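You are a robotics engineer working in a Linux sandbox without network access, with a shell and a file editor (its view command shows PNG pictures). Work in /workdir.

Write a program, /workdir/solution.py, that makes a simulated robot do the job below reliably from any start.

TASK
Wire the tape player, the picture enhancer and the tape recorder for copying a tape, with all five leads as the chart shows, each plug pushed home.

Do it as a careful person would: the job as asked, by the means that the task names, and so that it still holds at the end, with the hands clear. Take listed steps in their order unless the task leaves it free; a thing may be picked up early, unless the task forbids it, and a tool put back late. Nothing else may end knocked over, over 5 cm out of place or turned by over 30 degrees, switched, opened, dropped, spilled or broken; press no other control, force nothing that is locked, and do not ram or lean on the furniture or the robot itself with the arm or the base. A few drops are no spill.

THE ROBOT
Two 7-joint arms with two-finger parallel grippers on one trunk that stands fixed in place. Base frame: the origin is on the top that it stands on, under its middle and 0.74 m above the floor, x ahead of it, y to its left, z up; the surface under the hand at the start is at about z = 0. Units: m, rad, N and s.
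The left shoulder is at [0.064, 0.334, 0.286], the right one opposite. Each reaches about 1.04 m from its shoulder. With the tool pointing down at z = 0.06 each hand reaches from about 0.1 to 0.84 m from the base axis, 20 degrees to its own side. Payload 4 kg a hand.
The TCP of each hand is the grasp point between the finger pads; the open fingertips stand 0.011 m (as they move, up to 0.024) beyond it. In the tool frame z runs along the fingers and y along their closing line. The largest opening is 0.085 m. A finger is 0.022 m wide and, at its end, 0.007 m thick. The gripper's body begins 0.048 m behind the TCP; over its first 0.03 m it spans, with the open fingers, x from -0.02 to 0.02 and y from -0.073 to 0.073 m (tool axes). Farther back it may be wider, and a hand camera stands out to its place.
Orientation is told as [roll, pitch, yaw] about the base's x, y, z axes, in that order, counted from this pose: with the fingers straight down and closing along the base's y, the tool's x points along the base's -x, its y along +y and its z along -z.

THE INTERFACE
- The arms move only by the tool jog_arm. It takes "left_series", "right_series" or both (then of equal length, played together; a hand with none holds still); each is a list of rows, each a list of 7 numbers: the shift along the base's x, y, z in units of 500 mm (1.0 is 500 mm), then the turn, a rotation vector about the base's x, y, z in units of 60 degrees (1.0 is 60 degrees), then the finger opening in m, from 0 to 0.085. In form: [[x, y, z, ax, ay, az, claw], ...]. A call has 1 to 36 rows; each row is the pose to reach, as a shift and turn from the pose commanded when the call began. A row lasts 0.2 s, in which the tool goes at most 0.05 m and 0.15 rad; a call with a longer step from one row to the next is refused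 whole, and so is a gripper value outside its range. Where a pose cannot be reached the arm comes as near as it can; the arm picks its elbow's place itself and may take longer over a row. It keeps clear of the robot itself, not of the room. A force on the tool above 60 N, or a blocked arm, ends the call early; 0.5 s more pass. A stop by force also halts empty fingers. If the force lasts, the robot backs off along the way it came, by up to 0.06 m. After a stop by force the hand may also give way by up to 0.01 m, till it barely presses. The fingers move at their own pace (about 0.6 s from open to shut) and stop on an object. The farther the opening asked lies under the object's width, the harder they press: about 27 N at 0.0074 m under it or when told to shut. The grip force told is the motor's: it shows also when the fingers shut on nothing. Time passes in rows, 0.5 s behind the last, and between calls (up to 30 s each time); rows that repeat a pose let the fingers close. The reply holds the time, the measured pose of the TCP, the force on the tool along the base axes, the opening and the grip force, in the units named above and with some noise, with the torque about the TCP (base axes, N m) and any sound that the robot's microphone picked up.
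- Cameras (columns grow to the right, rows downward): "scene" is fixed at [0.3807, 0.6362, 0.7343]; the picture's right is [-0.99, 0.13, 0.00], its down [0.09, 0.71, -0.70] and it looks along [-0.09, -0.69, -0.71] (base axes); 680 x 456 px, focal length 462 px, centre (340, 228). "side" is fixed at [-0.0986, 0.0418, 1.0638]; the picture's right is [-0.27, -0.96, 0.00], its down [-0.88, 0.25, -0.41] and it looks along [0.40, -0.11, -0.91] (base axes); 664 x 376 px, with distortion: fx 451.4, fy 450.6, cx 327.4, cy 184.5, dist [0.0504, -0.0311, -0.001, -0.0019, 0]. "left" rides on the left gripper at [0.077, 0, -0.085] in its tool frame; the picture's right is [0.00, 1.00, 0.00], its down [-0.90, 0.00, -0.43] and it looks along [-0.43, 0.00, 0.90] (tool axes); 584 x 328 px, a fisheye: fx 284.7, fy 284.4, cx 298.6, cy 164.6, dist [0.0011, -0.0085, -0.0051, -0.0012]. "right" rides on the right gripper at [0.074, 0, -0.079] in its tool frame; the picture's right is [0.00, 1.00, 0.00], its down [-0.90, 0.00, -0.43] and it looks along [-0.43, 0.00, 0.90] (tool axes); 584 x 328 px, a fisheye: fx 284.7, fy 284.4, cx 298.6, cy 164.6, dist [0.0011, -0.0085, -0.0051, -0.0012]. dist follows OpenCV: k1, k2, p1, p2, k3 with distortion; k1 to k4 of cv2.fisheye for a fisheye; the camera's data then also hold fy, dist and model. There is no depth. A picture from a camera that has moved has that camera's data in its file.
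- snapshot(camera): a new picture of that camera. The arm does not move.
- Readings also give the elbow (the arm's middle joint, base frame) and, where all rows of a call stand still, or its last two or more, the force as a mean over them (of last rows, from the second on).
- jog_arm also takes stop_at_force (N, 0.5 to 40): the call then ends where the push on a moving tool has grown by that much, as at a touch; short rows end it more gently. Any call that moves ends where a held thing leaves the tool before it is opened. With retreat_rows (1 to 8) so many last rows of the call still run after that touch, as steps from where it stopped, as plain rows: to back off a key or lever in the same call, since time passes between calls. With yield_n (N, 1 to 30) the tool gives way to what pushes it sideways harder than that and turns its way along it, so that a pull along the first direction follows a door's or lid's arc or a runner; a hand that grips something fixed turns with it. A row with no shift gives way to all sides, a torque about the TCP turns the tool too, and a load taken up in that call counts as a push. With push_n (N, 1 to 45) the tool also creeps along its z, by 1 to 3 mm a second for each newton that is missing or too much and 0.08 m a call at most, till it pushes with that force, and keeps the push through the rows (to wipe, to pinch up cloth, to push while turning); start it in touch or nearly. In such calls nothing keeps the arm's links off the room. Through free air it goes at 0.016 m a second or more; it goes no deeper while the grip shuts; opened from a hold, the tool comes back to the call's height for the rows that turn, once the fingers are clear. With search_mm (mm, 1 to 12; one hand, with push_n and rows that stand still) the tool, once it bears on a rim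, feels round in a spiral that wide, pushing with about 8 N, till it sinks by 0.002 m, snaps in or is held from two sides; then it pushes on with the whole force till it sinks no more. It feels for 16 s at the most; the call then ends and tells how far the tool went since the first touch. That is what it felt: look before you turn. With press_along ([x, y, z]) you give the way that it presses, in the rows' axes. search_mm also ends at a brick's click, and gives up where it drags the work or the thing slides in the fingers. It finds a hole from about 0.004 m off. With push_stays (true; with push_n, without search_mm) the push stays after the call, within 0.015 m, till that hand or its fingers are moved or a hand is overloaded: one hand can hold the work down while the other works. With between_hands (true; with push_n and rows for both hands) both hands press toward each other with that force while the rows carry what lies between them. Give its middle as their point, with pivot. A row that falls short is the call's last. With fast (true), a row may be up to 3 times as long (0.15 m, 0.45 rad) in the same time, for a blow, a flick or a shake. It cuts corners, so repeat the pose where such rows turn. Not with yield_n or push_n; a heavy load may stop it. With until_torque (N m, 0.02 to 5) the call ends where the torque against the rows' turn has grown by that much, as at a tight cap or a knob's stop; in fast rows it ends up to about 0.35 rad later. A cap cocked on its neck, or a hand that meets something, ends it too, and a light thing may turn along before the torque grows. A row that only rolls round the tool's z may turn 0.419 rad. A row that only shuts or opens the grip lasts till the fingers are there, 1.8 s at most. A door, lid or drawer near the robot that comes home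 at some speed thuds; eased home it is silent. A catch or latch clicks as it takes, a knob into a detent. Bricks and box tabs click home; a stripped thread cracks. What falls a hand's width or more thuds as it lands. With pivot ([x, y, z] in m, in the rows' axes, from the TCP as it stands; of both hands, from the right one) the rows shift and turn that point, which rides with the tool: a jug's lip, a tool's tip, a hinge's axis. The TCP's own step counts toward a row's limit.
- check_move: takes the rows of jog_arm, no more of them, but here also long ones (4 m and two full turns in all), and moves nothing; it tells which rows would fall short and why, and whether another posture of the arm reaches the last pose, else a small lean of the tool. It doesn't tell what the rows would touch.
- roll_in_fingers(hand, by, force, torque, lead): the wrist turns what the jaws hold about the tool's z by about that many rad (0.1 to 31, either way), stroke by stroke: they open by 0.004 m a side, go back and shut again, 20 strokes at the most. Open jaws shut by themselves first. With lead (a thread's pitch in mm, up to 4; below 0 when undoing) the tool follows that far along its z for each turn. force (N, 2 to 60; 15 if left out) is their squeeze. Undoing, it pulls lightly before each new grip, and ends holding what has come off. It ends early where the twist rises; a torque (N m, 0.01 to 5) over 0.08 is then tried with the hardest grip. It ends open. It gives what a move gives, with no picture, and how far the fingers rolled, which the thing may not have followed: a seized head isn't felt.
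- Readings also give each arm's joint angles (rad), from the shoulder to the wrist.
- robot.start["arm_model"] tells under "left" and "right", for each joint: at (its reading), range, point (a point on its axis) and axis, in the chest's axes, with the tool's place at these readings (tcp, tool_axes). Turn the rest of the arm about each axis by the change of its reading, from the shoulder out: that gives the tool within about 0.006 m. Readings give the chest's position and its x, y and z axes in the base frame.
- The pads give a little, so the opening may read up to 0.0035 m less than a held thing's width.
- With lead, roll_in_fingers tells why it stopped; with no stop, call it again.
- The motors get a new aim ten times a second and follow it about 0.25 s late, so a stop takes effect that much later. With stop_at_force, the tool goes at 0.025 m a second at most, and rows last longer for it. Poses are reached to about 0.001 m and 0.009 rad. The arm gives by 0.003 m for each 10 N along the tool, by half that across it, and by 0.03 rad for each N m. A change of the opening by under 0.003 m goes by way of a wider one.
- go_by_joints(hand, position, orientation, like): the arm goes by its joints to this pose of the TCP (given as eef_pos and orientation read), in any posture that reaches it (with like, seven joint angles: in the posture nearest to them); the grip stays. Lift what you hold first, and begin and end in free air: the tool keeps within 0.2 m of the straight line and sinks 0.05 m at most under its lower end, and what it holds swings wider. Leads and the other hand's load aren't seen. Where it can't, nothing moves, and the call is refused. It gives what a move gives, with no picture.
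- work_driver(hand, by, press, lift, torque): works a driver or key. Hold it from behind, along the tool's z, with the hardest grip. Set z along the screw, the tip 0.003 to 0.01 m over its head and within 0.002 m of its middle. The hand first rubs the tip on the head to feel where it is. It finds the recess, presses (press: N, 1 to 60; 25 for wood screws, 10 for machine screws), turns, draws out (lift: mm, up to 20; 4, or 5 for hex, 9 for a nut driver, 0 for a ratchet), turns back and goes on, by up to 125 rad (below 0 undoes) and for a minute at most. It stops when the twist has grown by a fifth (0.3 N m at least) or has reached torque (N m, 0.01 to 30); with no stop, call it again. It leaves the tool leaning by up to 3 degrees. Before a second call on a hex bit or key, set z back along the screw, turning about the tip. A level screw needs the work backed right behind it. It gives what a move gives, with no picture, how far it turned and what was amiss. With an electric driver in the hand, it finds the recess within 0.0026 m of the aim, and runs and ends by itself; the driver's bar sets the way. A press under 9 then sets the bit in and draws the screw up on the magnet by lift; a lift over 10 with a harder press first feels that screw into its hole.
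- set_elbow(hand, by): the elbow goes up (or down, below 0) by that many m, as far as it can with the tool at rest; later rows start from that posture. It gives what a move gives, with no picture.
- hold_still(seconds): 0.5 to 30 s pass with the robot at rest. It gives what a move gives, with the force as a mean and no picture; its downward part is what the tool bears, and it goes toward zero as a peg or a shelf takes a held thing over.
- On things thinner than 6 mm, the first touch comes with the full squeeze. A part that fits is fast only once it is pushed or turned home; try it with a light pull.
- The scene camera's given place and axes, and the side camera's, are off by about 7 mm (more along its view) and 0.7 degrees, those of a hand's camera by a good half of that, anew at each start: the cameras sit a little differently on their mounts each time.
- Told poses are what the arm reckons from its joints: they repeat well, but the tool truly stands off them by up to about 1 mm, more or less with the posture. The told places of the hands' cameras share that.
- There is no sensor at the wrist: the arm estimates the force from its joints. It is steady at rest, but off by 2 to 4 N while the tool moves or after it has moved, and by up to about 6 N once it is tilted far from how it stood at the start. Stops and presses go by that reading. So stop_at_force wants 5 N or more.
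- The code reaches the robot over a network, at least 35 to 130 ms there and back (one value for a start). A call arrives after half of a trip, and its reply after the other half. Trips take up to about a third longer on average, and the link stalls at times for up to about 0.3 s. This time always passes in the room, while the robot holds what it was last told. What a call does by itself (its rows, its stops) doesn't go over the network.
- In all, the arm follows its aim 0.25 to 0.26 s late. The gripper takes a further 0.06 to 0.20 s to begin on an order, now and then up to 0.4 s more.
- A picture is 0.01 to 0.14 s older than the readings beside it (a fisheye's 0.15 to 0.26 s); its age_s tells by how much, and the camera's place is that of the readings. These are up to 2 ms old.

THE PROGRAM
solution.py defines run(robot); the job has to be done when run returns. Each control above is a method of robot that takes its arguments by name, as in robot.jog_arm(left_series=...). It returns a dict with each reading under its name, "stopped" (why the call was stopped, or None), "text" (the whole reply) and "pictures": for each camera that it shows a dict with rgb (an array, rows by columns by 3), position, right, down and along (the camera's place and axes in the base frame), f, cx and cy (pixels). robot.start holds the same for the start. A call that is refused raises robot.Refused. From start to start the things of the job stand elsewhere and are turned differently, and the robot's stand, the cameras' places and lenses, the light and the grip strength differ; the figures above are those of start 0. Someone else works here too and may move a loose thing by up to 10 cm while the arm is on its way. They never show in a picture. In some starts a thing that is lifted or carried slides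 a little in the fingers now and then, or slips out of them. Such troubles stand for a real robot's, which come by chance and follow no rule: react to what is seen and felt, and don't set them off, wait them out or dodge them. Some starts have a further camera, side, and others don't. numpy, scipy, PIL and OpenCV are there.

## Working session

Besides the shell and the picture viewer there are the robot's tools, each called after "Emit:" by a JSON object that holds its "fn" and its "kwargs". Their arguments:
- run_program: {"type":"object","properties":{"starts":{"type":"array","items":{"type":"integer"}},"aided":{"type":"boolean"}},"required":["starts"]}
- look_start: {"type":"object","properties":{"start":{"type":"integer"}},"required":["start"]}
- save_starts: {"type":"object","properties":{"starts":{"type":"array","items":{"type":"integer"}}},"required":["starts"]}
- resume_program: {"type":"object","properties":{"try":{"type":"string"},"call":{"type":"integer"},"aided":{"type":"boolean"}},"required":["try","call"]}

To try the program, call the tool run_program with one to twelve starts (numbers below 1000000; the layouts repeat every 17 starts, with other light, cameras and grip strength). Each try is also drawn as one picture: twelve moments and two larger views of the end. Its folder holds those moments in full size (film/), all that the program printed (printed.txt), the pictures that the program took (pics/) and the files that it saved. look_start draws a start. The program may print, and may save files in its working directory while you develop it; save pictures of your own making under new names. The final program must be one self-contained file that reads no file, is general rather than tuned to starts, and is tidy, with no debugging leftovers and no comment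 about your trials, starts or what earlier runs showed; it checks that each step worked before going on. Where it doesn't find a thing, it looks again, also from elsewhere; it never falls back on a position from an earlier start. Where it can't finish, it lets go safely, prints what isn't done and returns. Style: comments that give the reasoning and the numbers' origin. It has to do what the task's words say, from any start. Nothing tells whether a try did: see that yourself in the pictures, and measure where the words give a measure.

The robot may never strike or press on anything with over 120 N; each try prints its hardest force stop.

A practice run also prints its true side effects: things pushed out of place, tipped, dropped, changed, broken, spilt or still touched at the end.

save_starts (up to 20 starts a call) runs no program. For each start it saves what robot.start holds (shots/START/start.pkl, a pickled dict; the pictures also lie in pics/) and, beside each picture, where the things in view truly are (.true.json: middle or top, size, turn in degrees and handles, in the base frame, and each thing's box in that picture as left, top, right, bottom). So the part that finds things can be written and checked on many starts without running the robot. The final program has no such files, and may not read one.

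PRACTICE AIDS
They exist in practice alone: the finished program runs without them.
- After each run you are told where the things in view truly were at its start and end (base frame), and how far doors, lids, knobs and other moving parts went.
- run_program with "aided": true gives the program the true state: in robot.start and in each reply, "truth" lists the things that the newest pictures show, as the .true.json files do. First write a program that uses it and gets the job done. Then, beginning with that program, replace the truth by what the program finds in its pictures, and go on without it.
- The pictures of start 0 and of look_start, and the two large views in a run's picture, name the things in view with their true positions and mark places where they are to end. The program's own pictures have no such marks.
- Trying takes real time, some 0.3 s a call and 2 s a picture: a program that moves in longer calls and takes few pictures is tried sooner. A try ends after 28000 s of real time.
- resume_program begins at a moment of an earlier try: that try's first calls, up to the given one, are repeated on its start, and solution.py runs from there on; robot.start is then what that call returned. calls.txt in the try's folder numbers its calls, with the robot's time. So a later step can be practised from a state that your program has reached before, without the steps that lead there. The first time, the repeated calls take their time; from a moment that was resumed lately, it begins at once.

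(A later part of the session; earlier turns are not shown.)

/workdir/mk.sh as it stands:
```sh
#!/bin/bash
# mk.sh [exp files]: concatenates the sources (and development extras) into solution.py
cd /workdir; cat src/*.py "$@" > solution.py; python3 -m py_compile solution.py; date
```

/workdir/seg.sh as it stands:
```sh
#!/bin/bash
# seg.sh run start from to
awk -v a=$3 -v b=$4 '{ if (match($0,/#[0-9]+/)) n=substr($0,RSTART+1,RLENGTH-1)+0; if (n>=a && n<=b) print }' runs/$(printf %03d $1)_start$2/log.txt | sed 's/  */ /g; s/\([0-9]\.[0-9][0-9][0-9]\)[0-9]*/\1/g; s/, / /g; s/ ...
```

Emit:
{"fn": "run_program", "kwargs": {"starts": [0,17,34,16,33,50,13,30,47,3,20,37], "aided": true}}

```text
start 0: the program ran to its end; ended at 1780 s after 774 calls; force stops 0; side effects: none; picture: runs/019_start0/film.png
truly, at the start (base frame, m): yellow lead middle [0.275, 0.15, 0.002]; yellow plug middle [0.28, 0.322, 0.007], turned 2.0 degrees; yellow plug middle [0.271, -0.022, 0.007], turned 3.0 degrees; green lead middle [0.323, -0.346, 0.002]; green plug middle [0.272, -0.182, 0.007], turned -168.0 degrees; green plug middle [0.374, -0.51, 0.007], turned 22.0 degrees; white lead middle [0.183, -0.064, 0.002]; white plug middle [0.169, 0.261, 0.006], turned -179.0 degrees; white plug middle [0.196, -0.389, 0.006], turned -7.0 degrees; red lead middle [0.197, -0.066, 0.003]; red plug middle [0.224, 0.264, 0.007], turned 58.0 degrees; red plug middle [0.165, -0.395, 0.007], turned -7.0 degrees; blue lead middle [0.15, -0.168, 0.003]; blue plug middle [0.09, 0.23, 0.006], turned 8.0 degrees; blue plug middle [0.204, -0.567, 0.006], turned -173.0 degrees; wiring chart middle [0.578, -0.094, 0.186], turned -88.0 degrees
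truly, at the end (base frame, m): yellow lead middle [0.33, -0.032, 0.138]; yellow plug middle [0.36, 0.034, 0.089], turned -120.0 degrees; yellow plug middle [0.357, -0.083, 0.074], turned 154.0 degrees; green lead middle [0.246, -0.489, 0.005]; green plug middle [0.241, -0.324, 0.008], turned -175.0 degrees; green plug middle [0.31, -0.592, 0.007], turned 90.0 degrees; white lead middle [0.319, -0.101, 0.077]; white plug middle [0.354, 0.134, 0.089], turned -142.0 degrees; white plug middle [0.382, -0.334, 0.09], turned -68.0 degrees; red lead middle [0.215, -0.087, 0.047]; red plug middle [0.357, 0.083, 0.09], turned -113.0 degrees; red plug middle [0.154, -0.382, 0.007], turned 173.0 degrees; blue lead middle [0.147, -0.167, 0.003]; blue plug middle [0.091, 0.23, 0.007], turned 15.0 degrees; blue plug middle [0.216, -0.559, 0.007], turned -167.0 degrees; tape recorder middle [0.441, -0.344, 0.038], turned -74.0 degrees
getattr(self.robot, control)(**arguments)
  File "solution.py", line 2101, in call
    if time.time()-s.t0>LIMIT: raise TimeoutError()
                               ^^^^^^^^^^^^^^^^^^^^
TimeoutError

seated 5 tries [1, 1, 14, 13, 1, 3, 1, 0, 0, 0] wall 3603

start 17: the program ran to its end; ended at 1778 s after 752 calls; force stops 0; side effects: none; picture: runs/019_start17/film.png
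truly, at the start (base frame, m): yellow lead middle [0.275, 0.15, 0.002]; yellow plug middle [0.28, 0.322, 0.007], turned 2.0 degrees; yellow plug middle [0.271, -0.022, 0.007], turned 3.0 degrees; green lead middle [0.323, -0.346, 0.002]; green plug middle [0.272, -0.182, 0.007], turned -168.0 degrees; green plug middle [0.374, -0.51, 0.007], turned 22.0 degrees; white lead middle [0.183, -0.064, 0.002]; white plug middle [0.169, 0.261, 0.006], turned -179.0 degrees; white plug middle [0.196, -0.389, 0.006], turned -7.0 degrees; red lead middle [0.197, -0.066, 0.003]; red plug middle [0.224, 0.264, 0.007], turned 58.0 degrees; red plug middle [0.165, -0.395, 0.007], turned -7.0 degrees; blue lead middle [0.15, -0.168, 0.003]; blue plug middle [0.09, 0.23, 0.006], turned 8.0 degrees; blue plug middle [0.204, -0.567, 0.006], turned -173.0 degrees; wiring chart middle [0.578, -0.094, 0.186], turned -88.0 degrees
truly, at the end (base frame, m): yellow lead middle [0.349, -0.04, 0.166]; yellow plug middle [0.36, 0.034, 0.089], turned -116.0 degrees; yellow plug middle [0.357, -0.083, 0.074], turned 151.0 degrees; green lead middle [0.37, -0.257, 0.121]; green plug middle [0.358, -0.144, 0.075], turned 156.0 degrees; green plug middle [0.371, -0.306, 0.09], turned -166.0 degrees; white lead middle [0.325, -0.104, 0.07]; white plug middle [0.355, 0.134, 0.089], turned -146.0 degrees; white plug middle [0.39, -0.348, 0.091], turned -66.0 degrees; red lead middle [0.333, -0.153, 0.095]; red plug middle [0.357, 0.084, 0.089], turned -122.0 degrees; red plug middle [0.412, -0.396, 0.089], turned 158.0 degrees; blue lead middle [0.275, -0.127, 0.053]; blue plug middle [0.352, 0.184, 0.087], turned 157.0 degrees; blue plug middle [0.216, -0.511, 0.007], turned -9.0 degrees; tape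 recorder middle [0.45, -0.351, 0.038], turned -65.0 degrees
getattr(self.robot, control)(**arguments)
  File "solution.py", line 2101, in call
    if time.time()-s.t0>LIMIT: raise TimeoutError()
                               ^^^^^^^^^^^^^^^^^^^^
TimeoutError

seated 9 tries [1, 1, 10, 10, 1, 3, 1, 2, 1, 1] wall 3603

start 34: the program ran to its end; ended at 1965 s after 848 calls; force stops 0; side effects: dub red lead is still touched; picture: runs/019_start34/film.png
truly, at the start (base frame, m): yellow lead middle [0.275, 0.15, 0.002]; yellow plug middle [0.28, 0.322, 0.007], turned 2.0 degrees; yellow plug middle [0.271, -0.022, 0.007], turned 3.0 degrees; green lead middle [0.323, -0.346, 0.002]; green plug middle [0.272, -0.182, 0.007], turned -168.0 degrees; green plug middle [0.374, -0.51, 0.007], turned 22.0 degrees; white lead middle [0.183, -0.064, 0.002]; white plug middle [0.169, 0.261, 0.006], turned -179.0 degrees; white plug middle [0.196, -0.389, 0.006], turned -7.0 degrees; red lead middle [0.197, -0.066, 0.003]; red plug middle [0.224, 0.264, 0.007], turned 58.0 degrees; red plug middle [0.165, -0.395, 0.007], turned -7.0 degrees; blue lead middle [0.15, -0.168, 0.003]; blue plug middle [0.09, 0.23, 0.006], turned 8.0 degrees; blue plug middle [0.204, -0.567, 0.006], turned -173.0 degrees; wiring chart middle [0.578, -0.094, 0.186], turned -88.0 degrees
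truly, at the end (base frame, m): yellow lead middle [0.347, -0.032, 0.171]; yellow plug middle [0.36, 0.034, 0.089], turned -117.0 degrees; yellow plug middle [0.358, -0.081, 0.074], turned 148.0 degrees; green lead middle [0.253, -0.349, 0.013]; green plug middle [0.181, -0.231, 0.007], turned 166.0 degrees; green plug middle [0.349, -0.474, 0.008], turned 45.0 degrees; white lead middle [0.293, -0.067, 0.078]; white plug middle [0.355, 0.134, 0.089], turned -132.0 degrees; white plug middle [0.341, -0.283, 0.091], turned -77.0 degrees; red lead middle [0.293, -0.125, 0.067]; red plug middle [0.357, 0.084, 0.089], turned -115.0 degrees; red plug middle [0.375, -0.384, 0.1], turned -153.0 degrees; blue lead middle [0.2, -0.175, 0.004]; blue plug middle [0.101, 0.191, 0.007], turned -155.0 degrees; blue plug middle [0.206, -0.566, 0.007], turned 7.0 degrees; tape recorder middle [0.392, -0.311, 0.038], turned -93.0 degrees
getattr(self.robot, control)(**arguments)
  File "solution.py", line 2101, in call
    if time.time()-s.t0>LIMIT: raise TimeoutError()
                               ^^^^^^^^^^^^^^^^^^^^
TimeoutError

seated 5 tries [1, 1, 14, 12, 1, 3, 1, 1, 0, 0] wall 3636

start 16: the program ran to its end; ended at 1553 s after 704 calls; force stops 0; side effects: none; picture: runs/019_start16/film.png
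truly, at the start (base frame, m): yellow lead middle [0.362, 0.202, 0.002]; yellow plug middle [0.372, 0.374, 0.007], turned 0.0 degrees; yellow plug middle [0.353, 0.031, 0.007], turned 2.0 degrees; green lead middle [0.36, -0.263, 0.002]; green plug middle [0.376, -0.092, 0.007], turned 0.0 degrees; green plug middle [0.344, -0.434, 0.007], turned -2.0 degrees; white lead middle [0.421, 0.119, 0.002]; white plug middle [0.448, 0.45, 0.007], turned 174.0 degrees; white plug middle [0.394, -0.211, 0.006], turned -3.0 degrees; red lead middle [0.249, 0.045, 0.002]; red plug middle [0.296, 0.372, 0.006], turned -11.0 degrees; red plug middle [0.192, -0.278, 0.007], turned 173.0 degrees; blue lead middle [0.238, -0.08, 0.003]; blue plug middle [0.219, 0.312, 0.007], turned 160.0 degrees; blue plug middle [0.299, -0.472, 0.006], turned 6.0 degrees; tape recorder middle [0.517, -0.256, 0.038], turned -89.0 degrees
truly, at the end (base frame, m): yellow lead middle [0.406, 0.113, 0.129]; yellow plug middle [0.471, 0.157, 0.089], turned 41.0 degrees; yellow plug middle [0.392, 0.037, 0.076], turned -179.0 degrees; green lead middle [0.395, -0.114, 0.098]; green plug middle [0.36, -0.014, 0.075], turned -87.0 degrees; green plug middle [0.463, -0.182, 0.089], turned 3.0 degrees; white lead middle [0.41, 0.006, 0.104]; white plug middle [0.488, 0.255, 0.09], turned -133.0 degrees; white plug middle [0.464, -0.231, 0.09], turned 37.0 degrees; red lead middle [0.414, -0.029, 0.101]; red plug middle [0.48, 0.205, 0.09], turned -99.0 degrees; red plug middle [0.464, -0.282, 0.089], turned -57.0 degrees; blue lead middle [0.415, -0.013, 0.104]; blue plug middle [0.496, 0.304, 0.087], turned -147.0 degrees; blue plug middle [0.465, -0.332, 0.087], turned -92.0 degrees; picture enhancer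 middle [0.39, 0.003, 0.03], turned -122.0 degrees
getattr(self.robot, control)(**arguments)
  File "solution.py", line 2101, in call
    if time.time()-s.t0>LIMIT: raise TimeoutError()
                               ^^^^^^^^^^^^^^^^^^^^
TimeoutError

seated 9 tries [2, 3, 5, 2, 1, 5, 1, 1, 1, 1] wall 3602

start 33: the program ran to its end; ended at 1793 s after 775 calls; force stops 0; side effects: none; picture: runs/019_start33/film.png
truly, at the start (base frame, m): yellow lead middle [0.362, 0.202, 0.002]; yellow plug middle [0.372, 0.374, 0.007], turned 0.0 degrees; yellow plug middle [0.353, 0.031, 0.007], turned 2.0 degrees; green lead middle [0.36, -0.263, 0.002]; green plug middle [0.376, -0.092, 0.007], turned 0.0 degrees; green plug middle [0.344, -0.434, 0.007], turned -2.0 degrees; white lead middle [0.421, 0.119, 0.002]; white plug middle [0.448, 0.449, 0.007], turned 174.0 degrees; white plug middle [0.394, -0.211, 0.006], turned -3.0 degrees; red lead middle [0.249, 0.045, 0.002]; red plug middle [0.296, 0.372, 0.006], turned -11.0 degrees; red plug middle [0.192, -0.278, 0.007], turned 173.0 degrees; blue lead middle [0.238, -0.08, 0.003]; blue plug middle [0.219, 0.312, 0.007], turned 160.0 degrees; blue plug middle [0.299, -0.472, 0.006], turned 6.0 degrees; tape player middle [0.512, 0.223, 0.038], turned -89.0 degrees
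truly, at the end (base frame, m): yellow lead middle [0.552, -0.006, 0.109]; yellow plug middle [0.602, 0.05, 0.012], turned 170.0 degrees; yellow plug middle [0.471, 0.029, 0.078], turned 158.0 degrees; green lead middle [0.425, -0.122, 0.095]; green plug middle [0.455, -0.029, 0.074], turned 123.0 degrees; green plug middle [0.463, -0.182, 0.089], turned -57.0 degrees; white lead middle [0.393, -0.048, 0.046]; white plug middle [0.419, 0.235, 0.007], turned 173.0 degrees; white plug middle [0.464, -0.231, 0.09], turned -7.0 degrees; red lead middle [0.419, -0.034, 0.075]; red plug middle [0.476, 0.196, 0.09], turned -106.0 degrees; red plug middle [0.464, -0.282, 0.089], turned -128.0 degrees; blue lead middle [0.382, -0.026, 0.034]; blue plug middle [0.488, 0.296, 0.087], turned -116.0 degrees; blue plug middle [0.303, -0.414, 0.007], turned -8.0 degrees
getattr(self.robot, control)(**arguments)
  File "solution.py", line 2101, in call
    if time.time()-s.t0>LIMIT: raise TimeoutError()
                               ^^^^^^^^^^^^^^^^^^^^
TimeoutError

seated 7 tries [14, 1, 1, 1, 1, 2, 9, 1, 1, 0] wall 3602

start 50: the program ran to its end; ended at 1690 s after 777 calls; force stops 0; side effects: none; picture: runs/019_start50/film.png
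truly, at the start (base frame, m): yellow lead middle [0.362, 0.202, 0.002]; yellow plug middle [0.372, 0.374, 0.007], turned 0.0 degrees; yellow plug middle [0.353, 0.031, 0.007], turned 2.0 degrees; green lead middle [0.36, -0.263, 0.002]; green plug middle [0.376, -0.092, 0.007], turned 0.0 degrees; green plug middle [0.344, -0.434, 0.007], turned -2.0 degrees; white lead middle [0.421, 0.119, 0.002]; white plug middle [0.448, 0.45, 0.007], turned 174.0 degrees; white plug middle [0.394, -0.211, 0.006], turned -3.0 degrees; red lead middle [0.249, 0.045, 0.002]; red plug middle [0.296, 0.372, 0.006], turned -11.0 degrees; red plug middle [0.192, -0.278, 0.007], turned 173.0 degrees; blue lead middle [0.238, -0.08, 0.003]; blue plug middle [0.219, 0.312, 0.007], turned 160.0 degrees; blue plug middle [0.299, -0.472, 0.006], turned 6.0 degrees; tape recorder middle [0.517, -0.256, 0.038], turned -89.0 degrees
truly, at the end (base frame, m): yellow lead middle [0.458, 0.061, 0.165]; yellow plug middle [0.47, 0.151, 0.089], turned -102.0 degrees; yellow plug middle [0.454, 0.01, 0.074], turned 158.0 degrees; green lead middle [0.43, -0.14, 0.106]; green plug middle [0.455, -0.051, 0.075], turned 93.0 degrees; green plug middle [0.465, -0.18, 0.094], turned -51.0 degrees; white lead middle [0.417, -0.118, 0.079]; white plug middle [0.464, -0.231, 0.09], turned 68.0 degrees; white plug middle [0.457, -0.196, 0.086], turned 4.0 degrees; red lead middle [0.427, -0.042, 0.076]; red plug middle [0.476, 0.2, 0.089], turned -79.0 degrees; red plug middle [0.464, -0.283, 0.09], turned -153.0 degrees; blue lead middle [0.33, -0.092, 0.007]; blue plug middle [0.23, 0.274, 0.007], turned 29.0 degrees; blue plug middle [0.299, -0.472, 0.007], turned 4.0 degrees; picture enhancer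 middle [0.473, -0.02, 0.03], turned -90.0 degrees
getattr(self.robot, control)(**arguments)
  File "solution.py", line 2101, in call
    if time.time()-s.t0>LIMIT: raise TimeoutError()
                               ^^^^^^^^^^^^^^^^^^^^
TimeoutError

seated 7 tries [1, 1, 1, 1, 1, 9, 6, 1, 0, 0] wall 3601

start 13: the program ran to its end; ended at 720 s after 312 calls; force stops 0; side effects: none; picture: runs/019_start13/film.png
truly, at the start (base frame, m): yellow lead middle [0.32, 0.084, 0.007]; yellow plug middle [0.342, 0.254, 0.006], turned -7.0 degrees; yellow plug middle [0.284, -0.084, 0.007], turned 170.0 degrees; green lead middle [0.334, -0.156, 0.004]; green plug middle [0.288, 0.009, 0.006], turned 19.0 degrees; green plug middle [0.364, -0.325, 0.006], turned -171.0 degrees; white lead middle [0.364, -0.101, 0.003]; white plug middle [0.293, 0.223, 0.006], turned 7.0 degrees; white plug middle [0.423, -0.426, 0.007], turned 50.0 degrees; red lead middle [0.335, 0.074, 0.002]; red plug middle [0.383, 0.4, 0.007], turned -5.0 degrees; red plug middle [0.28, -0.25, 0.007], turned 173.0 degrees; blue lead middle [0.269, 0.023, 0.002]; blue plug middle [0.264, 0.427, 0.007], turned 8.0 degrees; blue plug middle [0.275, -0.381, 0.006], turned 2.0 degrees; tape recorder middle [0.5, -0.255, 0.038], turned -90.0 degrees
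truly, at the end (base frame, m): yellow lead middle [0.46, 0.059, 0.168]; yellow plug middle [0.442, 0.142, 0.089], turned -42.0 degrees; yellow plug middle [0.475, 0.014, 0.074], turned -165.0 degrees; green lead middle [0.449, -0.109, 0.168]; green plug middle [0.475, -0.046, 0.074], turned 30.0 degrees; green plug middle [0.447, -0.185, 0.089], turned -68.0 degrees; white lead middle [0.443, -0.011, 0.113]; white plug middle [0.452, 0.241, 0.089], turned 154.0 degrees; white plug middle [0.449, -0.235, 0.089], turned 72.0 degrees; red lead middle [0.428, -0.04, 0.104]; red plug middle [0.447, 0.192, 0.089], turned -24.0 degrees; red plug middle [0.452, -0.285, 0.09], turned -89.0 degrees; blue lead middle [0.41, -0.019, 0.073]; blue plug middle [0.457, 0.291, 0.087], turned -118.0 degrees; blue plug middle [0.454, -0.334, 0.087], turned -121.0 degrees
seated 10 tries [1, 1, 1, 1, 1, 2, 1, 1, 1, 1] wall 1736

start 30: the program ran to its end; ended at 1109 s after 521 calls; force stops 0; side effects: none; picture: runs/019_start30/film.png
truly, at the start (base frame, m): yellow lead middle [0.32, 0.084, 0.007]; yellow plug middle [0.342, 0.254, 0.006], turned -7.0 degrees; yellow plug middle [0.284, -0.084, 0.007], turned 170.0 degrees; green lead middle [0.334, -0.156, 0.004]; green plug middle [0.288, 0.009, 0.006], turned 19.0 degrees; green plug middle [0.364, -0.325, 0.006], turned -171.0 degrees; white lead middle [0.364, -0.101, 0.003]; white plug middle [0.293, 0.223, 0.006], turned 7.0 degrees; white plug middle [0.423, -0.426, 0.007], turned 50.0 degrees; red lead middle [0.335, 0.074, 0.002]; red plug middle [0.383, 0.4, 0.007], turned -5.0 degrees; red plug middle [0.28, -0.25, 0.007], turned 173.0 degrees; blue lead middle [0.269, 0.023, 0.002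]; blue plug middle [0.264, 0.427, 0.007], turned 8.0 degrees; blue plug middle [0.275, -0.381, 0.006], turned 2.0 degrees; tape recorder middle [0.5, -0.255, 0.038], turned -90.0 degrees
truly, at the end (base frame, m): yellow lead middle [0.429, 0.065, 0.098]; yellow plug middle [0.442, 0.142, 0.089], turned -57.0 degrees; yellow plug middle [0.467, -0.005, 0.074], turned -179.0 degrees; green lead middle [0.456, -0.126, 0.171]; green plug middle [0.469, -0.064, 0.074], turned 58.0 degrees; green plug middle [0.448, -0.188, 0.09], turned -139.0 degrees; white lead middle [0.426, -0.017, 0.099]; white plug middle [0.453, 0.242, 0.09], turned 52.0 degrees; white plug middle [0.451, -0.238, 0.09], turned -40.0 degrees; red lead middle [0.417, -0.028, 0.107]; red plug middle [0.447, 0.192, 0.089], turned -27.0 degrees; red plug middle [0.454, -0.287, 0.089], turned -91.0 degrees; blue lead middle [0.409, -0.023, 0.073]; blue plug middle [0.457, 0.291, 0.087], turned -125.0 degrees; blue plug middle [0.457, -0.337, 0.087], turned -118.0 degrees
seated 10 tries [1, 1, 5, 1, 1, 6, 1, 1, 1, 1] wall 2523

start 47: the program ran to its end; ended at 847 s after 378 calls; force stops 0; side effects: none; picture: runs/019_start47/film.png
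truly, at the start (base frame, m): yellow lead middle [0.32, 0.084, 0.007]; yellow plug middle [0.342, 0.254, 0.006], turned -7.0 degrees; yellow plug middle [0.284, -0.084, 0.007], turned 170.0 degrees; green lead middle [0.334, -0.156, 0.004]; green plug middle [0.288, 0.009, 0.006], turned 19.0 degrees; green plug middle [0.364, -0.325, 0.006], turned -171.0 degrees; white lead middle [0.364, -0.101, 0.003]; white plug middle [0.293, 0.223, 0.006], turned 7.0 degrees; white plug middle [0.423, -0.426, 0.007], turned 50.0 degrees; red lead middle [0.335, 0.074, 0.002]; red plug middle [0.383, 0.4, 0.007], turned -5.0 degrees; red plug middle [0.28, -0.25, 0.007], turned 173.0 degrees; blue lead middle [0.269, 0.023, 0.002]; blue plug middle [0.264, 0.427, 0.007], turned 8.0 degrees; blue plug middle [0.275, -0.381, 0.006], turned 2.0 degrees; tape recorder middle [0.5, -0.255, 0.038], turned -90.0 degrees
truly, at the end (base frame, m): yellow lead middle [0.464, 0.059, 0.168]; yellow plug middle [0.442, 0.142, 0.089], turned -46.0 degrees; yellow plug middle [0.476, 0.014, 0.074], turned -165.0 degrees; green lead middle [0.453, -0.109, 0.168]; green plug middle [0.475, -0.046, 0.074], turned 30.0 degrees; green plug middle [0.446, -0.189, 0.089], turned -86.0 degrees; white lead middle [0.454, -0.009, 0.125]; white plug middle [0.452, 0.241, 0.09], turned -123.0 degrees; white plug middle [0.449, -0.238, 0.089], turned 24.0 degrees; red lead middle [0.433, -0.031, 0.111]; red plug middle [0.447, 0.192, 0.089], turned -23.0 degrees; red plug middle [0.454, -0.288, 0.089], turned -84.0 degrees; blue lead middle [0.41, -0.023, 0.075]; blue plug middle [0.457, 0.291, 0.087], turned -84.0 degrees; blue plug middle [0.458, -0.338, 0.087], turned -139.0 degrees
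seated 10 tries [1, 1, 1, 1, 1, 2, 1, 1, 1, 1] wall 1957

start 3: the program ran to its end; ended at 719 s after 333 calls; force stops 0; side effects: none; picture: runs/019_start3/film.png
truly, at the start (base frame, m): yellow lead middle [0.404, 0.018, 0.031]; yellow plug middle [0.348, 0.167, 0.007], turned -167.0 degrees; yellow plug middle [0.527, -0.07, 0.067], turned 73.0 degrees; green lead middle [0.408, -0.378, 0.002]; green plug middle [0.39, -0.209, 0.007], turned 4.0 degrees; green plug middle [0.451, -0.544, 0.006], turned 19.0 degrees; white lead middle [0.315, -0.039, 0.002]; white plug middle [0.298, 0.293, 0.007], turned 11.0 degrees; white plug middle [0.335, -0.37, 0.006], turned 5.0 degrees; red lead middle [0.254, -0.216, 0.002]; red plug middle [0.195, 0.11, 0.007], turned 12.0 degrees; red plug middle [0.312, -0.543, 0.007], turned 18.0 degrees; blue lead middle [0.365, -0.258, 0.004]; blue plug middle [0.322, 0.11, 0.008], turned -76.0 degrees; blue plug middle [0.36, -0.656, 0.007], turned 6.0 degrees; wiring chart middle [0.68, -0.078, 0.186], turned -90.0 degrees
truly, at the end (base frame, m): yellow lead middle [0.426, -0.015, 0.094]; yellow plug middle [0.456, 0.028, 0.089], turned -137.0 degrees; yellow plug middle [0.465, -0.085, 0.074], turned -172.0 degrees; green lead middle [0.451, -0.242, 0.119]; green plug middle [0.466, -0.146, 0.075], turned 11.0 degrees; green plug middle [0.443, -0.281, 0.089], turned -80.0 degrees; white lead middle [0.408, -0.098, 0.073]; white plug middle [0.458, 0.127, 0.089], turned -115.0 degrees; white plug middle [0.451, -0.33, 0.089], turned -69.0 degrees; red lead middle [0.41, -0.152, 0.084]; red plug middle [0.457, 0.077, 0.089], turned -86.0 degrees; red plug middle [0.459, -0.38, 0.089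], turned -112.0 degrees; blue lead middle [0.414, -0.137, 0.074]; blue plug middle [0.459, 0.177, 0.087], turned -72.0 degrees; blue plug middle [0.467, -0.429, 0.087], turned -160.0 degrees
seated 10 tries [1, 1, 3, 1, 1, 1, 1, 1, 1, 1] wall 1807

start 20: the program ran to its end; ended at 823 s after 375 calls; force stops 0; side effects: none; picture: runs/019_start20/film.png
truly, at the start (base frame, m): yellow lead middle [0.404, 0.018, 0.031]; yellow plug middle [0.348, 0.167, 0.007], turned -167.0 degrees; yellow plug middle [0.527, -0.07, 0.067], turned 73.0 degrees; green lead middle [0.408, -0.378, 0.002]; green plug middle [0.39, -0.209, 0.007], turned 4.0 degrees; green plug middle [0.451, -0.544, 0.006], turned 19.0 degrees; white lead middle [0.315, -0.039, 0.002]; white plug middle [0.298, 0.293, 0.007], turned 11.0 degrees; white plug middle [0.335, -0.37, 0.006], turned 5.0 degrees; red lead middle [0.254, -0.216, 0.002]; red plug middle [0.195, 0.11, 0.007], turned 12.0 degrees; red plug middle [0.312, -0.543, 0.007], turned 18.0 degrees; blue lead middle [0.365, -0.258, 0.004]; blue plug middle [0.322, 0.11, 0.008], turned -76.0 degrees; blue plug middle [0.36, -0.656, 0.007], turned 6.0 degrees; wiring chart middle [0.68, -0.078, 0.186], turned -90.0 degrees
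truly, at the end (base frame, m): yellow lead middle [0.432, -0.019, 0.091]; yellow plug middle [0.456, 0.027, 0.089], turned -113.0 degrees; yellow plug middle [0.465, -0.085, 0.074], turned 143.0 degrees; green lead middle [0.447, -0.207, 0.17]; green plug middle [0.465, -0.145, 0.074], turned 70.0 degrees; green plug middle [0.444, -0.278, 0.089], turned -65.0 degrees; white lead middle [0.418, -0.096, 0.077]; white plug middle [0.458, 0.127, 0.089], turned -30.0 degrees; white plug middle [0.451, -0.327, 0.089], turned -86.0 degrees; red lead middle [0.408, -0.149, 0.079]; red plug middle [0.457, 0.077, 0.089], turned -105.0 degrees; red plug middle [0.458, -0.377, 0.089], turned -100.0 degrees; blue lead middle [0.417, -0.14, 0.073]; blue plug middle [0.459, 0.177, 0.087], turned -76.0 degrees; blue plug middle [0.466, -0.426, 0.087], turned -153.0 degrees
seated 10 tries [1, 1, 2, 1, 1, 1, 1, 2, 1, 1] wall 1897

start 37: the program ran to its end; ended at 804 s after 375 calls; force stops 0; side effects: none; picture: runs/019_start37/film.png
truly, at the start (base frame, m): yellow lead middle [0.404, 0.018, 0.031]; yellow plug middle [0.348, 0.167, 0.007], turned -167.0 degrees; yellow plug middle [0.527, -0.07, 0.067], turned 73.0 degrees; green lead middle [0.408, -0.378, 0.002]; green plug middle [0.39, -0.209, 0.007], turned 4.0 degrees; green plug middle [0.451, -0.543, 0.006], turned 19.0 degrees; white lead middle [0.315, -0.038, 0.002]; white plug middle [0.298, 0.293, 0.007], turned 11.0 degrees; white plug middle [0.335, -0.369, 0.006], turned 5.0 degrees; red lead middle [0.254, -0.216, 0.002]; red plug middle [0.195, 0.11, 0.007], turned 12.0 degrees; red plug middle [0.313, -0.542, 0.007], turned 18.0 degrees; blue lead middle [0.365, -0.258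, 0.004]; blue plug middle [0.322, 0.11, 0.008], turned -76.0 degrees; blue plug middle [0.36, -0.656, 0.007], turned 6.0 degrees; wiring chart middle [0.68, -0.078, 0.186], turned -90.0 degrees
truly, at the end (base frame, m): yellow lead middle [0.428, -0.016, 0.093]; yellow plug middle [0.456, 0.028, 0.089], turned -121.0 degrees; yellow plug middle [0.465, -0.085, 0.074], turned 175.0 degrees; green lead middle [0.44, -0.207, 0.169]; green plug middle [0.465, -0.145, 0.074], turned 115.0 degrees; green plug middle [0.444, -0.275, 0.09], turned -68.0 degrees; white lead middle [0.413, -0.094, 0.075]; white plug middle [0.458, 0.128, 0.089], turned -49.0 degrees; white plug middle [0.452, -0.324, 0.089], turned -89.0 degrees; red lead middle [0.406, -0.146, 0.08]; red plug middle [0.457, 0.077, 0.089], turned -103.0 degrees; red plug middle [0.459, -0.373, 0.089], turned -108.0 degrees; blue lead middle [0.415, -0.136, 0.074]; blue plug middle [0.459, 0.177, 0.087], turned -87.0 degrees; blue plug middle [0.467, -0.423, 0.087], turned -143.0 degrees
seated 10 tries [1, 1, 3, 1, 1, 1, 1, 1, 1, 1] wall 1952
```

```bash
cd /workdir; for s in 0 17 34 16 33 50; do echo S$s; grep -E "HEAVE|  now" runs/019_start$s/log.txt; done; python3 sm.py 19 0:500 17:560 34:450
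```

```text
S0
 HEAVE #24 recorder [ 0.4132 -0.3409  0.0525] [ 0.4292 -0.3409  0.3317]
  now [ 0.4315 -0.3422  0.2587]
 HEAVE #57 recorder [ 0.4314 -0.3425  0.2569] [ 0.4354 -0.3525  0.4664]
  now [ 0.4421 -0.3472  0.3713]
 HEAVE #91 recorder [ 0.4417 -0.3474  0.369 ] [ 0.4417 -0.3574  0.4388]
  now [ 0.4427 -0.348   0.3801]
 HEAVE #122 recorder [ 0.4415 -0.3471  0.3778] [ 0.4415 -0.3571  0.4476]
  now [ 0.4415 -0.3478  0.3882]
 HEAVE #151 recorder [ 0.4412 -0.348   0.3876] [ 0.4412 -0.358   0.4225]
  now [ 0.4415 -0.348   0.3883]
S17
 HEAVE #25 recorder [ 0.4129 -0.3402  0.0487] [ 0.4289 -0.3402  0.328 ]
  now [ 0.43   -0.3419  0.2402]
 HEAVE #57 recorder [ 0.4295 -0.3415  0.2391] [ 0.4335 -0.3515  0.4835]
  now [ 0.4413 -0.3466  0.3688]
 HEAVE #91 recorder [ 0.44   -0.3474  0.3666] [ 0.44   -0.3474  0.5062]
  now [ 0.4425 -0.3414  0.386 ]
 HEAVE #126 recorder [ 0.4418 -0.3414  0.384 ] [ 0.4418 -0.3514  0.5585]
  now [ 0.4481 -0.3434  0.4474]
 HEAVE #156 recorder [ 0.4464 -0.3438  0.4443] [ 0.4464 -0.3538  0.6188]
S34
 HEAVE #27 recorder [ 0.4136 -0.3385  0.0507] [ 0.4296 -0.3385  0.3299]
  now [ 0.4281 -0.3387  0.2265]
 HEAVE #62 recorder [ 0.4272 -0.3389  0.2248] [ 0.4312 -0.3489  0.4691]
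  now [ 0.4366 -0.3431  0.3567]
 HEAVE #93 recorder [ 0.436  -0.3432  0.356 ] [ 0.436  -0.3432  0.4607]
  now [ 0.4341 -0.3391  0.343 ]
 HEAVE #126 recorder [ 0.4336 -0.3392  0.3419] [ 0.4336 -0.3492  0.4815]
  now [ 0.4353 -0.3404  0.3733]
 HEAVE #158 recorder [ 0.4349 -0.3409  0.3728] [ 0.4349 -0.3509  0.5124]
  now [ 0.4383 -0.3427  0.4216]
S16
 HEAVE #23 player [0.5136 0.224  0.0254] [ 0.5376  0.224  -0.1142]
  now [ 0.5328  0.2278 -0.1258]
 HEAVE #189 player [ 0.5365  0.2245 -0.0901] [ 0.5365  0.2145 -0.1949]
  now [ 0.5384  0.2213 -0.1637]
S33
 HEAVE #23 player [0.5139 0.2222 0.0235] [ 0.5379  0.2122 -0.0812]
  now [ 0.5339  0.2146 -0.1172]
S50
 HEAVE #23 player [0.514  0.2229 0.0248] [ 0.538   0.2129 -0.1149]
  now [ 0.535   0.2159 -0.1418]
START 0
  #217 green r1 (426 -523 6) h-68 t0 SHIFT r r0 l0 k0 st7>(275 -569 8) s-113 c0.6 !lead is caught.
  #233 green r2 (422 -524 6) h-69 t0 SHIFT r r0 l0 k0 st7>(272 -570 8) s-113 c0.6 !lead is caught.
  #249 green r3 (421 -525 6) h-72 t0 SHIFT r r0 l0 k0 st19>(342 -559 8) s-113 c0.6 !lead is caught.
  #268 green e1 (277 -211 6) h112 t0 SEAT l r0 l22 k0 s180 c3.8 !no clear way for left arm.
  #276 green r4 (417 -525 6) h-73 t0 SHIFT r r0 l0 k0 st13>(269 -552 8) s-135 c1.1 !lead is caught.
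  #296 green e2 (276 -211 6) h112 t0 SEAT l r0 l22 k0 s180 c4.2 !no clear way for left arm.
  #305 green r5 (414 -524 7) h-74 t-3 SHIFT r r0 l0 k0 st13>(265 -552 8) s-113 c1.0 !lead is caught.
  #323 green e3 (276 -211 6) h112 t0 SEAT l r0 l22 k0 s180 c3.5 !no clear way for left arm.
  #332 green r6 (411 -525 7) h-75 t-3 SHIFT r r0 l0 k0 st7>(274 -571 8) s-113 c0.8 !lead is caught.
  #372 green e4 (277 -211 6) h112 t0 SHIFT r r0 l-25 k0 st7>(223 52 8) s90 c1.1 !lead is caught.
  #394 green r7 (406 -525 6) h-80 t0 SHIFT r r0 l0 k0 st7>(465 -584 8) s-45 c0.6 !lead is caught.
  #411 green e5 (274 -212 6) h110 t0 SEAT l r0 l22 k12 s180 c5.1 !no clear way for left arm.
  #420 green r8 (405 -526 6) h-82 t0 SHIFT r r0 l0 k0 st7>(306 -557 8) s-135 c0.6 !lead is caught.
  #437 green e6 (274 -214 6) h111 t0 SEAT l r0 l22 k0 s180 c4.6 !no clear way for left arm.
  #446 white r1 (194 -389 6) h-98 t0 SHIFT r r0 l50 k0 st86>(220 -186 8) s-67 c2.1
  #463 white r2 (226 -267 6) h-121 t0 SEAT r r0 l58 k12 s-90 c1.5 !arm has no room for that mov
  #489 green r9 (403 -527 6) h-83 t0 SHIFT r r0 l0 k0 st19>(441 -535 8) s-67 c1.0 !lead is caught.
START 17
  #209 green r1 (446 -519 6) h-64 t0 SHIFT r r0 l0 k0 st7>(269 -538 8) s-113 c0.8 !lead is caught.
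  #225 green r2 (444 -520 6) h-64 t0 SHIFT r r0 l0 k0 st13>(269 -547 8) s-113 c0.6 !lead is caught.
  #241 green r3 (436 -536 9) h-65 t-10 SHIFT r r0 l0 k0 st19>(277 -557 8) s-113 c0.7 !lead is caught.
  #258 green e1 (283 -233 6) h115 t0 SHIFT l r0 l0 k0 st13>(229 24 8) s90 c0.7 !lead is caught.
  #278 green r4 (428 -538 8) h-64 t-8 SHIFT r r0 l25 k0 st7>(233 -524 8) s180 c0.9 !lead is caught.
  #298 green e2 (297 -262 10) h117 t15 SHIFT l r0 l-25 k0 st7>(405 -121 70) s90 c0.2 !right arm did not get there 
  #307 green r5 (423 -563 14) h-92 t31 SHIFT r r0 l-25 k0 st13>(315 -469 11) s68 c0.6 !lead is caught.
  #327 green e3 (298 -264 10) h116 t14 SHIFT l r0 l-25 k0 st13>(406 -129 69) s90 c0.5 !robot refused: it found no w
  #335 green r6 (420 -570 6) h-90 t0 SHIFT r r0 l0 k0 st19>(305 -540 8) s-158 c0.9 !no clear way for right arm.
  #365 green e4 (299 -265 10) h116 t14 !no way to take green plug wh
  #375 green r7 (420 -570 6) h-90 t0 SHIFT r r0 l0 k0 st19>(357 -538 8) s-135 c0.9 !lead is caught.
  #394 green e5 (299 -264 9) h116 t11 SHIFT l r0 l0 k25 st7>(231 -1 8) s90 c1.8 !lead is caught.
  #416 green r8 (419 -566 9) h-86 t-13 SHIFT r r0 l25 k0 st7>(239 -530 9) s-135 c1.0
  #438 green r9 (243 -516 9) h-134 t-13 SEAT r r0 l58 k0 s-60 c0.8 !lead is caught.
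  #455 green e6 (300 -260 10) h133 t18 SHIFT r r0 l-25 k-25 st7>(233 -11 11) s90 c1.2 !lead is caught.
  #473 white r1 (194 -389 6) h-98 t0 SHIFT l r0 l50 k0 st50>(234 -271 8) s-90 c1.6
  #496 white r2 (231 -313 6) h-110 t0 SEAT r r0 l58 k12 s-75 c1.7 !arm has no room for that mov
  #536 green e7 (299 -290 8) h102 t-5 !no way to take green plug wh
START 34
  #229 green r1 (457 -531 6) h-66 t0 SHIFT r r0 l0 k0 st13>(295 -531 8) s-135 c0.5 !lead is caught.
  #246 green r2 (457 -531 7) h-48 t4 SHIFT r r0 l0 k0 st13>(417 -545 8) s-90 c0.5 !lead is caught.
  #263 green r3 (458 -533 6) h-52 t0 SEAT r r0 l22 k-12 s-105 c2.0 !lead is caught.
  #282 green e1 (274 -245 6) h124 t0 SHIFT l r0 l0 k0 st7>(234 18 8) s90 c0.7 !lead is caught.
  #302 green r4 (413 -550 6) h-93 t0 SHIFT r r0 l0 k0 st13>(426 -550 8) s-90 c0.5
  #321 green r5 (424 -552 6) h-80 t0 SEAT r r0 l22 k-12 s-105 c2.8 !lead is caught.
  #339 green e2 (267 -251 6) h119 t0 SHIFT l r0 l-25 k0 st7>(402 -110 68) s90 c0.5 !lead is caught.
  #358 green r6 (390 -543 6) h-107 t0 SEAT r r0 l22 k24 s-105 c3.0 !lead is caught.
  #377 green e3 (268 -244 6) h124 t0 SHIFT l r0 l0 k0 st7>(241 5 8) s90 c0.6 !lead is caught.
  #398 green r7 (378 -541 6) h-109 t0 SEAT r r0 l22 k24 s-105 c5.2 !lead is caught.
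  #443 green e4 (281 -240 6) h108 t0 SHIFT l r0 l0 k25 st7>(238 22 8) s112 c2.2 !lead is caught.
```

```bash
cd /workdir && cat t8.py; cat show.py; grep -n -E "UNPIN|HEAVE|PLUG|move_device jog (left|right).*(TOUCH|heard|stopp)" runs/019_start0/log.txt | head -30; ./seg.sh 19 0 24 58
```

```text
from lib import *
for run in sys.argv[1:]:
    col,dv=('white','tape player') if int(run.split('.')[1])%17==16 else ('white','tape recorder') if int(run.split('.')[1])%17==13 else ('green','tape recorder')
    last=None; print(run)
    for n,(c,p,r) in snaps(run).items():
        D=[t for t in r['truth'] if t['name']==dv]; L=[t for t in r['truth'] if t['name']==col+' lead']
        if D and L:
            d=Device('player',*D[0]['centre'][:2],np.radians(D[0]['yaw']+90)); l=np.round(1000*(inward(d.frame,L[0]['corners'])+[.095,0,0])).astype(int)
            if last is None or l.shape!=last.shape or np.abs(l-last).max()>3: print('  ',n,'t',D[0]['tilt'],D[0]['foot_top_z'],'top',L[0]['top_z'],*['(d%d y%d z%d)'%tuple(x) for x in l]); last=l
from lib import *
# show.py run cols scale n1 n2 ... (or a-b ranges)
S=snaps(sys.argv[1]); ns=[]
for a in sys.argv[4:]:
    if '-' in a: lo,hi=map(int,a.split('-')); ns+=[n for n in S if lo<=n<=hi]
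    else: ns.append(int(a))
mont([bgr(S[n][1]) for n in ns],int(sys.argv[2]),'tmp/a.png',float(sys.argv[3]),labels=['%d %s %s'%(n,S[n][0],S[n][2]['tag']) for n in ns])
11: UNPIN #14 ('recorder', 'VIDEO IN')
18: PLUG #21 [ 0.3732 -0.5126  0.0065] head -72 tilt 0 match 0.78 err [-0.8 -2.6 -0.5] yaw 22.0 tilt 90
21: HEAVE #24 recorder [ 0.4132 -0.3409  0.0525] [ 0.4292 -0.3409  0.3317]
42: UNPIN #44 ('recorder', 'VIDEO IN')
49: PLUG #51 [ 0.3947 -0.511   0.0065] head -67 tilt 0 match 0.76 err [-3.3 -1.  -0.5] yaw 50.0 tilt 91
55: HEAVE #57 recorder [ 0.4314 -0.3425  0.2569] [ 0.4354 -0.3525  0.4664]
68:    #70 189.9 move_device jog left [0.3182, -0.2419, 0.0601] F [-1.7, -0.7, 0.8] gap 0.0 stopped in row 31 (left hand): the arm was blocked (hand on something outside); the commanded pose is now the measured one
76: UNPIN #77 ('recorder', 'VIDEO IN')
85: PLUG #86 [ 0.4207 -0.5198  0.0065] head -68 tilt 0 match 0.75 err [-2.3 -1.8 -0.5] yaw 24.0 tilt 91
90: HEAVE #91 recorder [ 0.4417 -0.3474  0.369 ] [ 0.4417 -0.3574  0.4388]
103:    #104 272.3 move_device jog left [0.3265, -0.2409, 0.0644] F [-1.7, 1.8, 2.6] gap 0.0 stopped in row 27 (left hand): the arm was blocked (hand on something outside); the commanded pose is now the measured one
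111: UNPIN #111 ('recorder', 'VIDEO IN')
117: PLUG #117 [ 0.4253 -0.5218  0.0065] head -68 tilt 0 match 0.37 err [ 0.3 -1.8 -0.5] yaw 24.0 tilt 91
122: HEAVE #122 recorder [ 0.4415 -0.3471  0.3778] [ 0.4415 -0.3571  0.4476]
135:    #135 340.6 move_device jog left [0.3256, -0.2427, 0.0635] F [-1.5, 0.4, 0.3] gap 0.0 stopped in row 27 (left hand): the arm was blocked (hand on something outside); the commanded pose is now the measured one
143: UNPIN #142 ('recorder', 'VIDEO IN')
149: PLUG #148 [ 0.4271 -0.5237  0.0065] head -68 tilt 0 match 0.42 err [ 0.1 -1.7 -0.5] yaw 24.0 tilt 91
152: HEAVE #151 recorder [ 0.4412 -0.348   0.3876] [ 0.4412 -0.358   0.4225]
164:    #163 397.5 move_device jog left [0.326, -0.2423, 0.0623] F [-0.6, -0.5, 0.6] gap 0.0 stopped in row 27 (left hand): the arm was blocked; the commanded pose is now the measured one
181: PLUG #179 [0.2796 0.3217 0.0065] head 88 tilt 0 match 0.71 err [-0.4 -0.3 -0.5] yaw 2.0 tilt 90
203: PLUG #201 [ 0.2612 -0.096   0.0065] head -66 tilt 0 match 0.56 err [-0.8 -1.  -0.5] yaw -156.0 tilt 90
225: PLUG #223 [ 0.4261 -0.5227  0.0065] head -68 tilt 0 match 0.75 err [-0.9 -0.7 -0.5] yaw 28.0 tilt 91
243: PLUG #239 [ 0.4225 -0.5242  0.0065] head -69 tilt 0 match 0.74 err [-0.5 -1.2 -0.5] yaw -158.0 tilt 90
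263: PLUG #257 [ 0.4206 -0.525   0.0065] head -72 tilt 0 match 0.79 err [-0.4 -2.  -0.5] yaw -162.0 tilt 90
283: PLUG #275 [ 0.2766 -0.2106  0.0065] head 112 tilt 0 match 0.86 err [-1.4  0.4 -0.5] yaw 23.0 tilt 90
296: PLUG #285 [ 0.4174 -0.5252  0.0065] head -73 tilt 0 match 0.83 err [ 0.4 -2.2 -0.5] yaw -155.0 tilt 87
316: PLUG #303 [ 0.2764 -0.2108  0.0065] head 112 tilt 0 match 0.85 err [-1.6  0.2 -0.5] yaw 23.0 tilt 90
328: PLUG #312 [ 0.4139 -0.5245  0.0073] head -74 tilt -3 match 0.80 err [-0.1 -1.5  0.3] yaw -158.0 tilt 86
348: PLUG #330 [ 0.2764 -0.211   0.0065] head 112 tilt 0 match 0.85 err [-1.6 -0.  -0.5] yaw 23.0 tilt 90
360: PLUG #339 [ 0.4111 -0.5253  0.0073] head -75 tilt -3 match 0.85 err [ 0.1 -1.3 -0.7] yaw -158.0 tilt 85
 HEAVE #24 recorder [ 0.413 -0.340 0.052] [ 0.429 -0.340 0.331]
 #25 move_device go_ right [0.231 -0.558 0.433] F [2.2 1.1 -0.4] gap 0.023
 #26 move_device go_ right [0.350 -0.329 0.719] F [2.6 -2.4 1.6] gap 0.023
 #27 move_device go_ left [0.223 -0.280 0.470] F [0.9 0.9 1.2] gap 0.024
 #28 move_device go_ left [0.340 -0.200 0.138] F [0.4 0.1 1.3] gap 0.024
 #29 move_device go_ right [0.384 -0.511 0.529] F [0.7 0.9 1.5] gap 0.023
 #30 move_device go_ right [0.355 -0.490 0.156] F [1.4 -1.1 0.3] gap 0.023
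 #31 move_device left [0.340 -0.201 0.138] F [-1.41 0.51 -0.55] gap 0.0
 #32 move_device left [0.340 -0.200 0.137] F [0.2 -0.8 0.9] gap 0.0
 #33 move_device left [0.341 -0.202 0.067] F [-1.0 3.6 0.9] gap 0.0
 #34 move_device right [0.355 -0.490 0.156] F [1.49 -0.29 -0.06] gap 0.0
 #35 move_device right [0.355 -0.490 0.155] F [1.9 -0.6 -0.3] gap 0.0
 #36 move_device right [0.356 -0.487 0.065] F [0.4 -1.2 0.6] gap 0.0
 #37 move_device left [0.326 -0.234 0.070] F [-2.1 24.6 13.2] gap 0.0
 #38 move_device left [0.322 -0.244 0.138] F [0.8 0.0 -0.1] gap 0.0
 #39 move_device left [0.322 -0.244 0.138] F [0.58 -0.48 0.25] gap 0.024
 #40 move_device right [0.414 -0.482 0.135] F [0.1 -0.3 -0.9] gap 0.0
 #41 move_device right [0.414 -0.482 0.135] F [0.17 -0.33 -0.96] gap 0.024
 #42 move_device go_ right [0.361 -0.359 0.309] F [0.3 0.4 -1.4] gap 0.024
 #43 move_device right [0.361 -0.359 0.309] F [0.21 0.28 -1.22] gap 0.024
 now [ 0.431 -0.342 0.258]
 UNPIN #44 ('recorder' 'VIDEO IN')
 guess #44 green [ 0.373 -0.512 0.007] head -72 match 0.80
 #45 close_views right [0.387 -0.472 0.243] F [1.4 -0.7 1.8] gap 0.024
 #46 close_views right [0.297 -0.529 0.073] F [3.3 -1.4 1.6] gap 0.024
 #47 close_views right [0.297 -0.530 0.073] F [3.24 -1.23 1.52] gap 0.024
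 #49 close_views right [0.248 -0.526 0.090] F [2.0 -0.8 0.4] gap 0.024
 #50 close_views right [0.248 -0.526 0.090] F [2.08 -1.23 0.53] gap 0.024
 PLUG #51 [ 0.394 -0.511 0.006] head -67 tilt 0 match 0.76 err [-3.3 -1. -0.5] yaw 50.0 tilt 91
 #52 unpin left [0.366 -0.151 0.733] F [0.6 -1.8 3.3] gap 0.024
 #53 unpin left [0.352 0.328 0.719] F [-1.2 -1.6 0.0] gap 0.024
 #54 unpin right [0.314 -0.404 0.159] F [1.4 -1.8 -0.7] gap 0.024
 #55 unpin right [0.384 -0.357 0.233] F [0.5 -1.4 0.1] gap 0.024
 #56 unpin right [0.384 -0.357 0.233] F [0.75 -1.06 0.42] gap 0.024
 HEAVE #57 recorder [ 0.431 -0.342 0.256] [ 0.435 -0.352 0.466]
 #58 move_device go_ right [0.395 -0.130 0.490] F [0.9 0.0 1.0] gap 0.024
```

```bash
cd /workdir && ./mk.sh; for s in 0 17 34; do python3 t8.py 19.$s | head -9 | cut -c1-220; done; python3 show.py 19.0 3 0.9 14-24 44-57 77-86
```

```text
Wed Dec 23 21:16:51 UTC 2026
19.0
   8 t 1 [0.0, 0.077] top 0.006 (d-30 y145 z6) (d44 y-147 z6) (d44 y-147 z6) (d-30 y145 z6)
   44 t 1 [0.0, 0.078] top 0.007 (d-15 y164 z7) (d18 y-133 z6) (d18 y-133 z6) (d-15 y164 z7)
   83 t 1 [0.0, 0.078] top 0.007 (d-7 y168 z7) (d18 y-132 z6) (d18 y-132 z6) (d-7 y168 z7)
   122 t 1 [0.0, 0.078] top 0.007 (d-3 y168 z7) (d18 y-133 z6) (d18 y-133 z6) (d-3 y168 z7)
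   253 t 1 [0.0, 0.078] top 0.007 (d-4 y167 z7) (d13 y-133 z7) (d13 y-133 z7) (d-4 y167 z7)
   303 t 1 [0.0, 0.078] top 0.009 (d-4 y166 z7) (d9 y-130 z9) (d9 y-130 z9) (d-4 y166 z7)
   398 t 1 [0.0, 0.078] top 0.007 (d-9 y164 z7) (d5 y-131 z7) (d5 y-131 z7) (d-9 y164 z7)
   424 t 1 [0.0, 0.078] top 0.007 (d-9 y165 z7) (d5 y-131 z7) (d11 y-124 z6) (d-9 y165 z7)
19.17
   19 t 1 [0.0, 0.077] top 0.006 (d-30 y145 z6) (d44 y-147 z6) (d44 y-147 z6) (d-30 y145 z6)
   44 t 1 [0.0, 0.078] top 0.007 (d-17 y160 z7) (d24 y-136 z6) (d24 y-136 z6) (d-17 y160 z7)
   91 t 1 [0.0, 0.078] top 0.007 (d-6 y162 z7) (d23 y-136 z7) (d23 y-136 z7) (d-6 y162 z7)
   212 t 1 [0.0, 0.078] top 0.007 (d3 y165 z7) (d20 y-135 z7) (d20 y-135 z7) (d3 y165 z7)
   244 t 1 [0.0, 0.078] top 0.013 (d1 y159 z7) (d7 y-135 z13) (d7 y-135 z13) (d1 y159 z7)
   261 t 1 [0.0, 0.078] top 0.011 (d1 y157 z7) (d2 y-136 z11) (d15 y-123 z3) (d1 y157 z7)
   314 t 1 [0.0, 0.077] top 0.005 (d2 y123 z2) (d-8 y-161 z4) (d13 y-158 z5) (d2 y123 z2)
   330 t 1 [0.0, 0.077] top 0.013 (d2 y122 z2) (d-17 y-157 z7) (d9 y-153 z13) (d2 y122 z2)
19.34
   20 t 1 [0.0, 0.077] top 0.006 (d-30 y145 z6) (d44 y-147 z6) (d44 y-147 z6) (d-30 y145 z6)
   49 t 1 [0.0, 0.077] top 0.007 (d-14 y139 z7) (d47 y-154 z7) (d47 y-154 z7) (d-14 y139 z7)
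   85 t 1 [0.0, 0.077] top 0.007 (d-4 y143 z7) (d42 y-154 z7) (d42 y-154 z7) (d-4 y143 z7)
   114 t 1 [0.0, 0.077] top 0.007 (d-3 y136 z7) (d46 y-161 z7) (d46 y-161 z7) (d-3 y136 z7)
   232 t 1 [0.0, 0.077] top 0.007 (d0 y140 z6) (d38 y-157 z7) (d38 y-157 z7) (d0 y140 z6)
   249 t 1 [0.0, 0.077] top 0.007 (d-11 y118 z7) (d61 y-174 z6) (d61 y-174 z6) (d-11 y118 z7)
   307 t 1 [0.0, 0.077] top 0.009 (d-15 y117 z7) (d25 y-174 z7) (d25 y-174 z7) (d-15 y117 z7)
   324 t 1 [0.0, 0.077] top 0.009 (d-17 y116 z7) (d30 y-177 z7) (d30 y-177 z7) (d-17 y116 z7)
```

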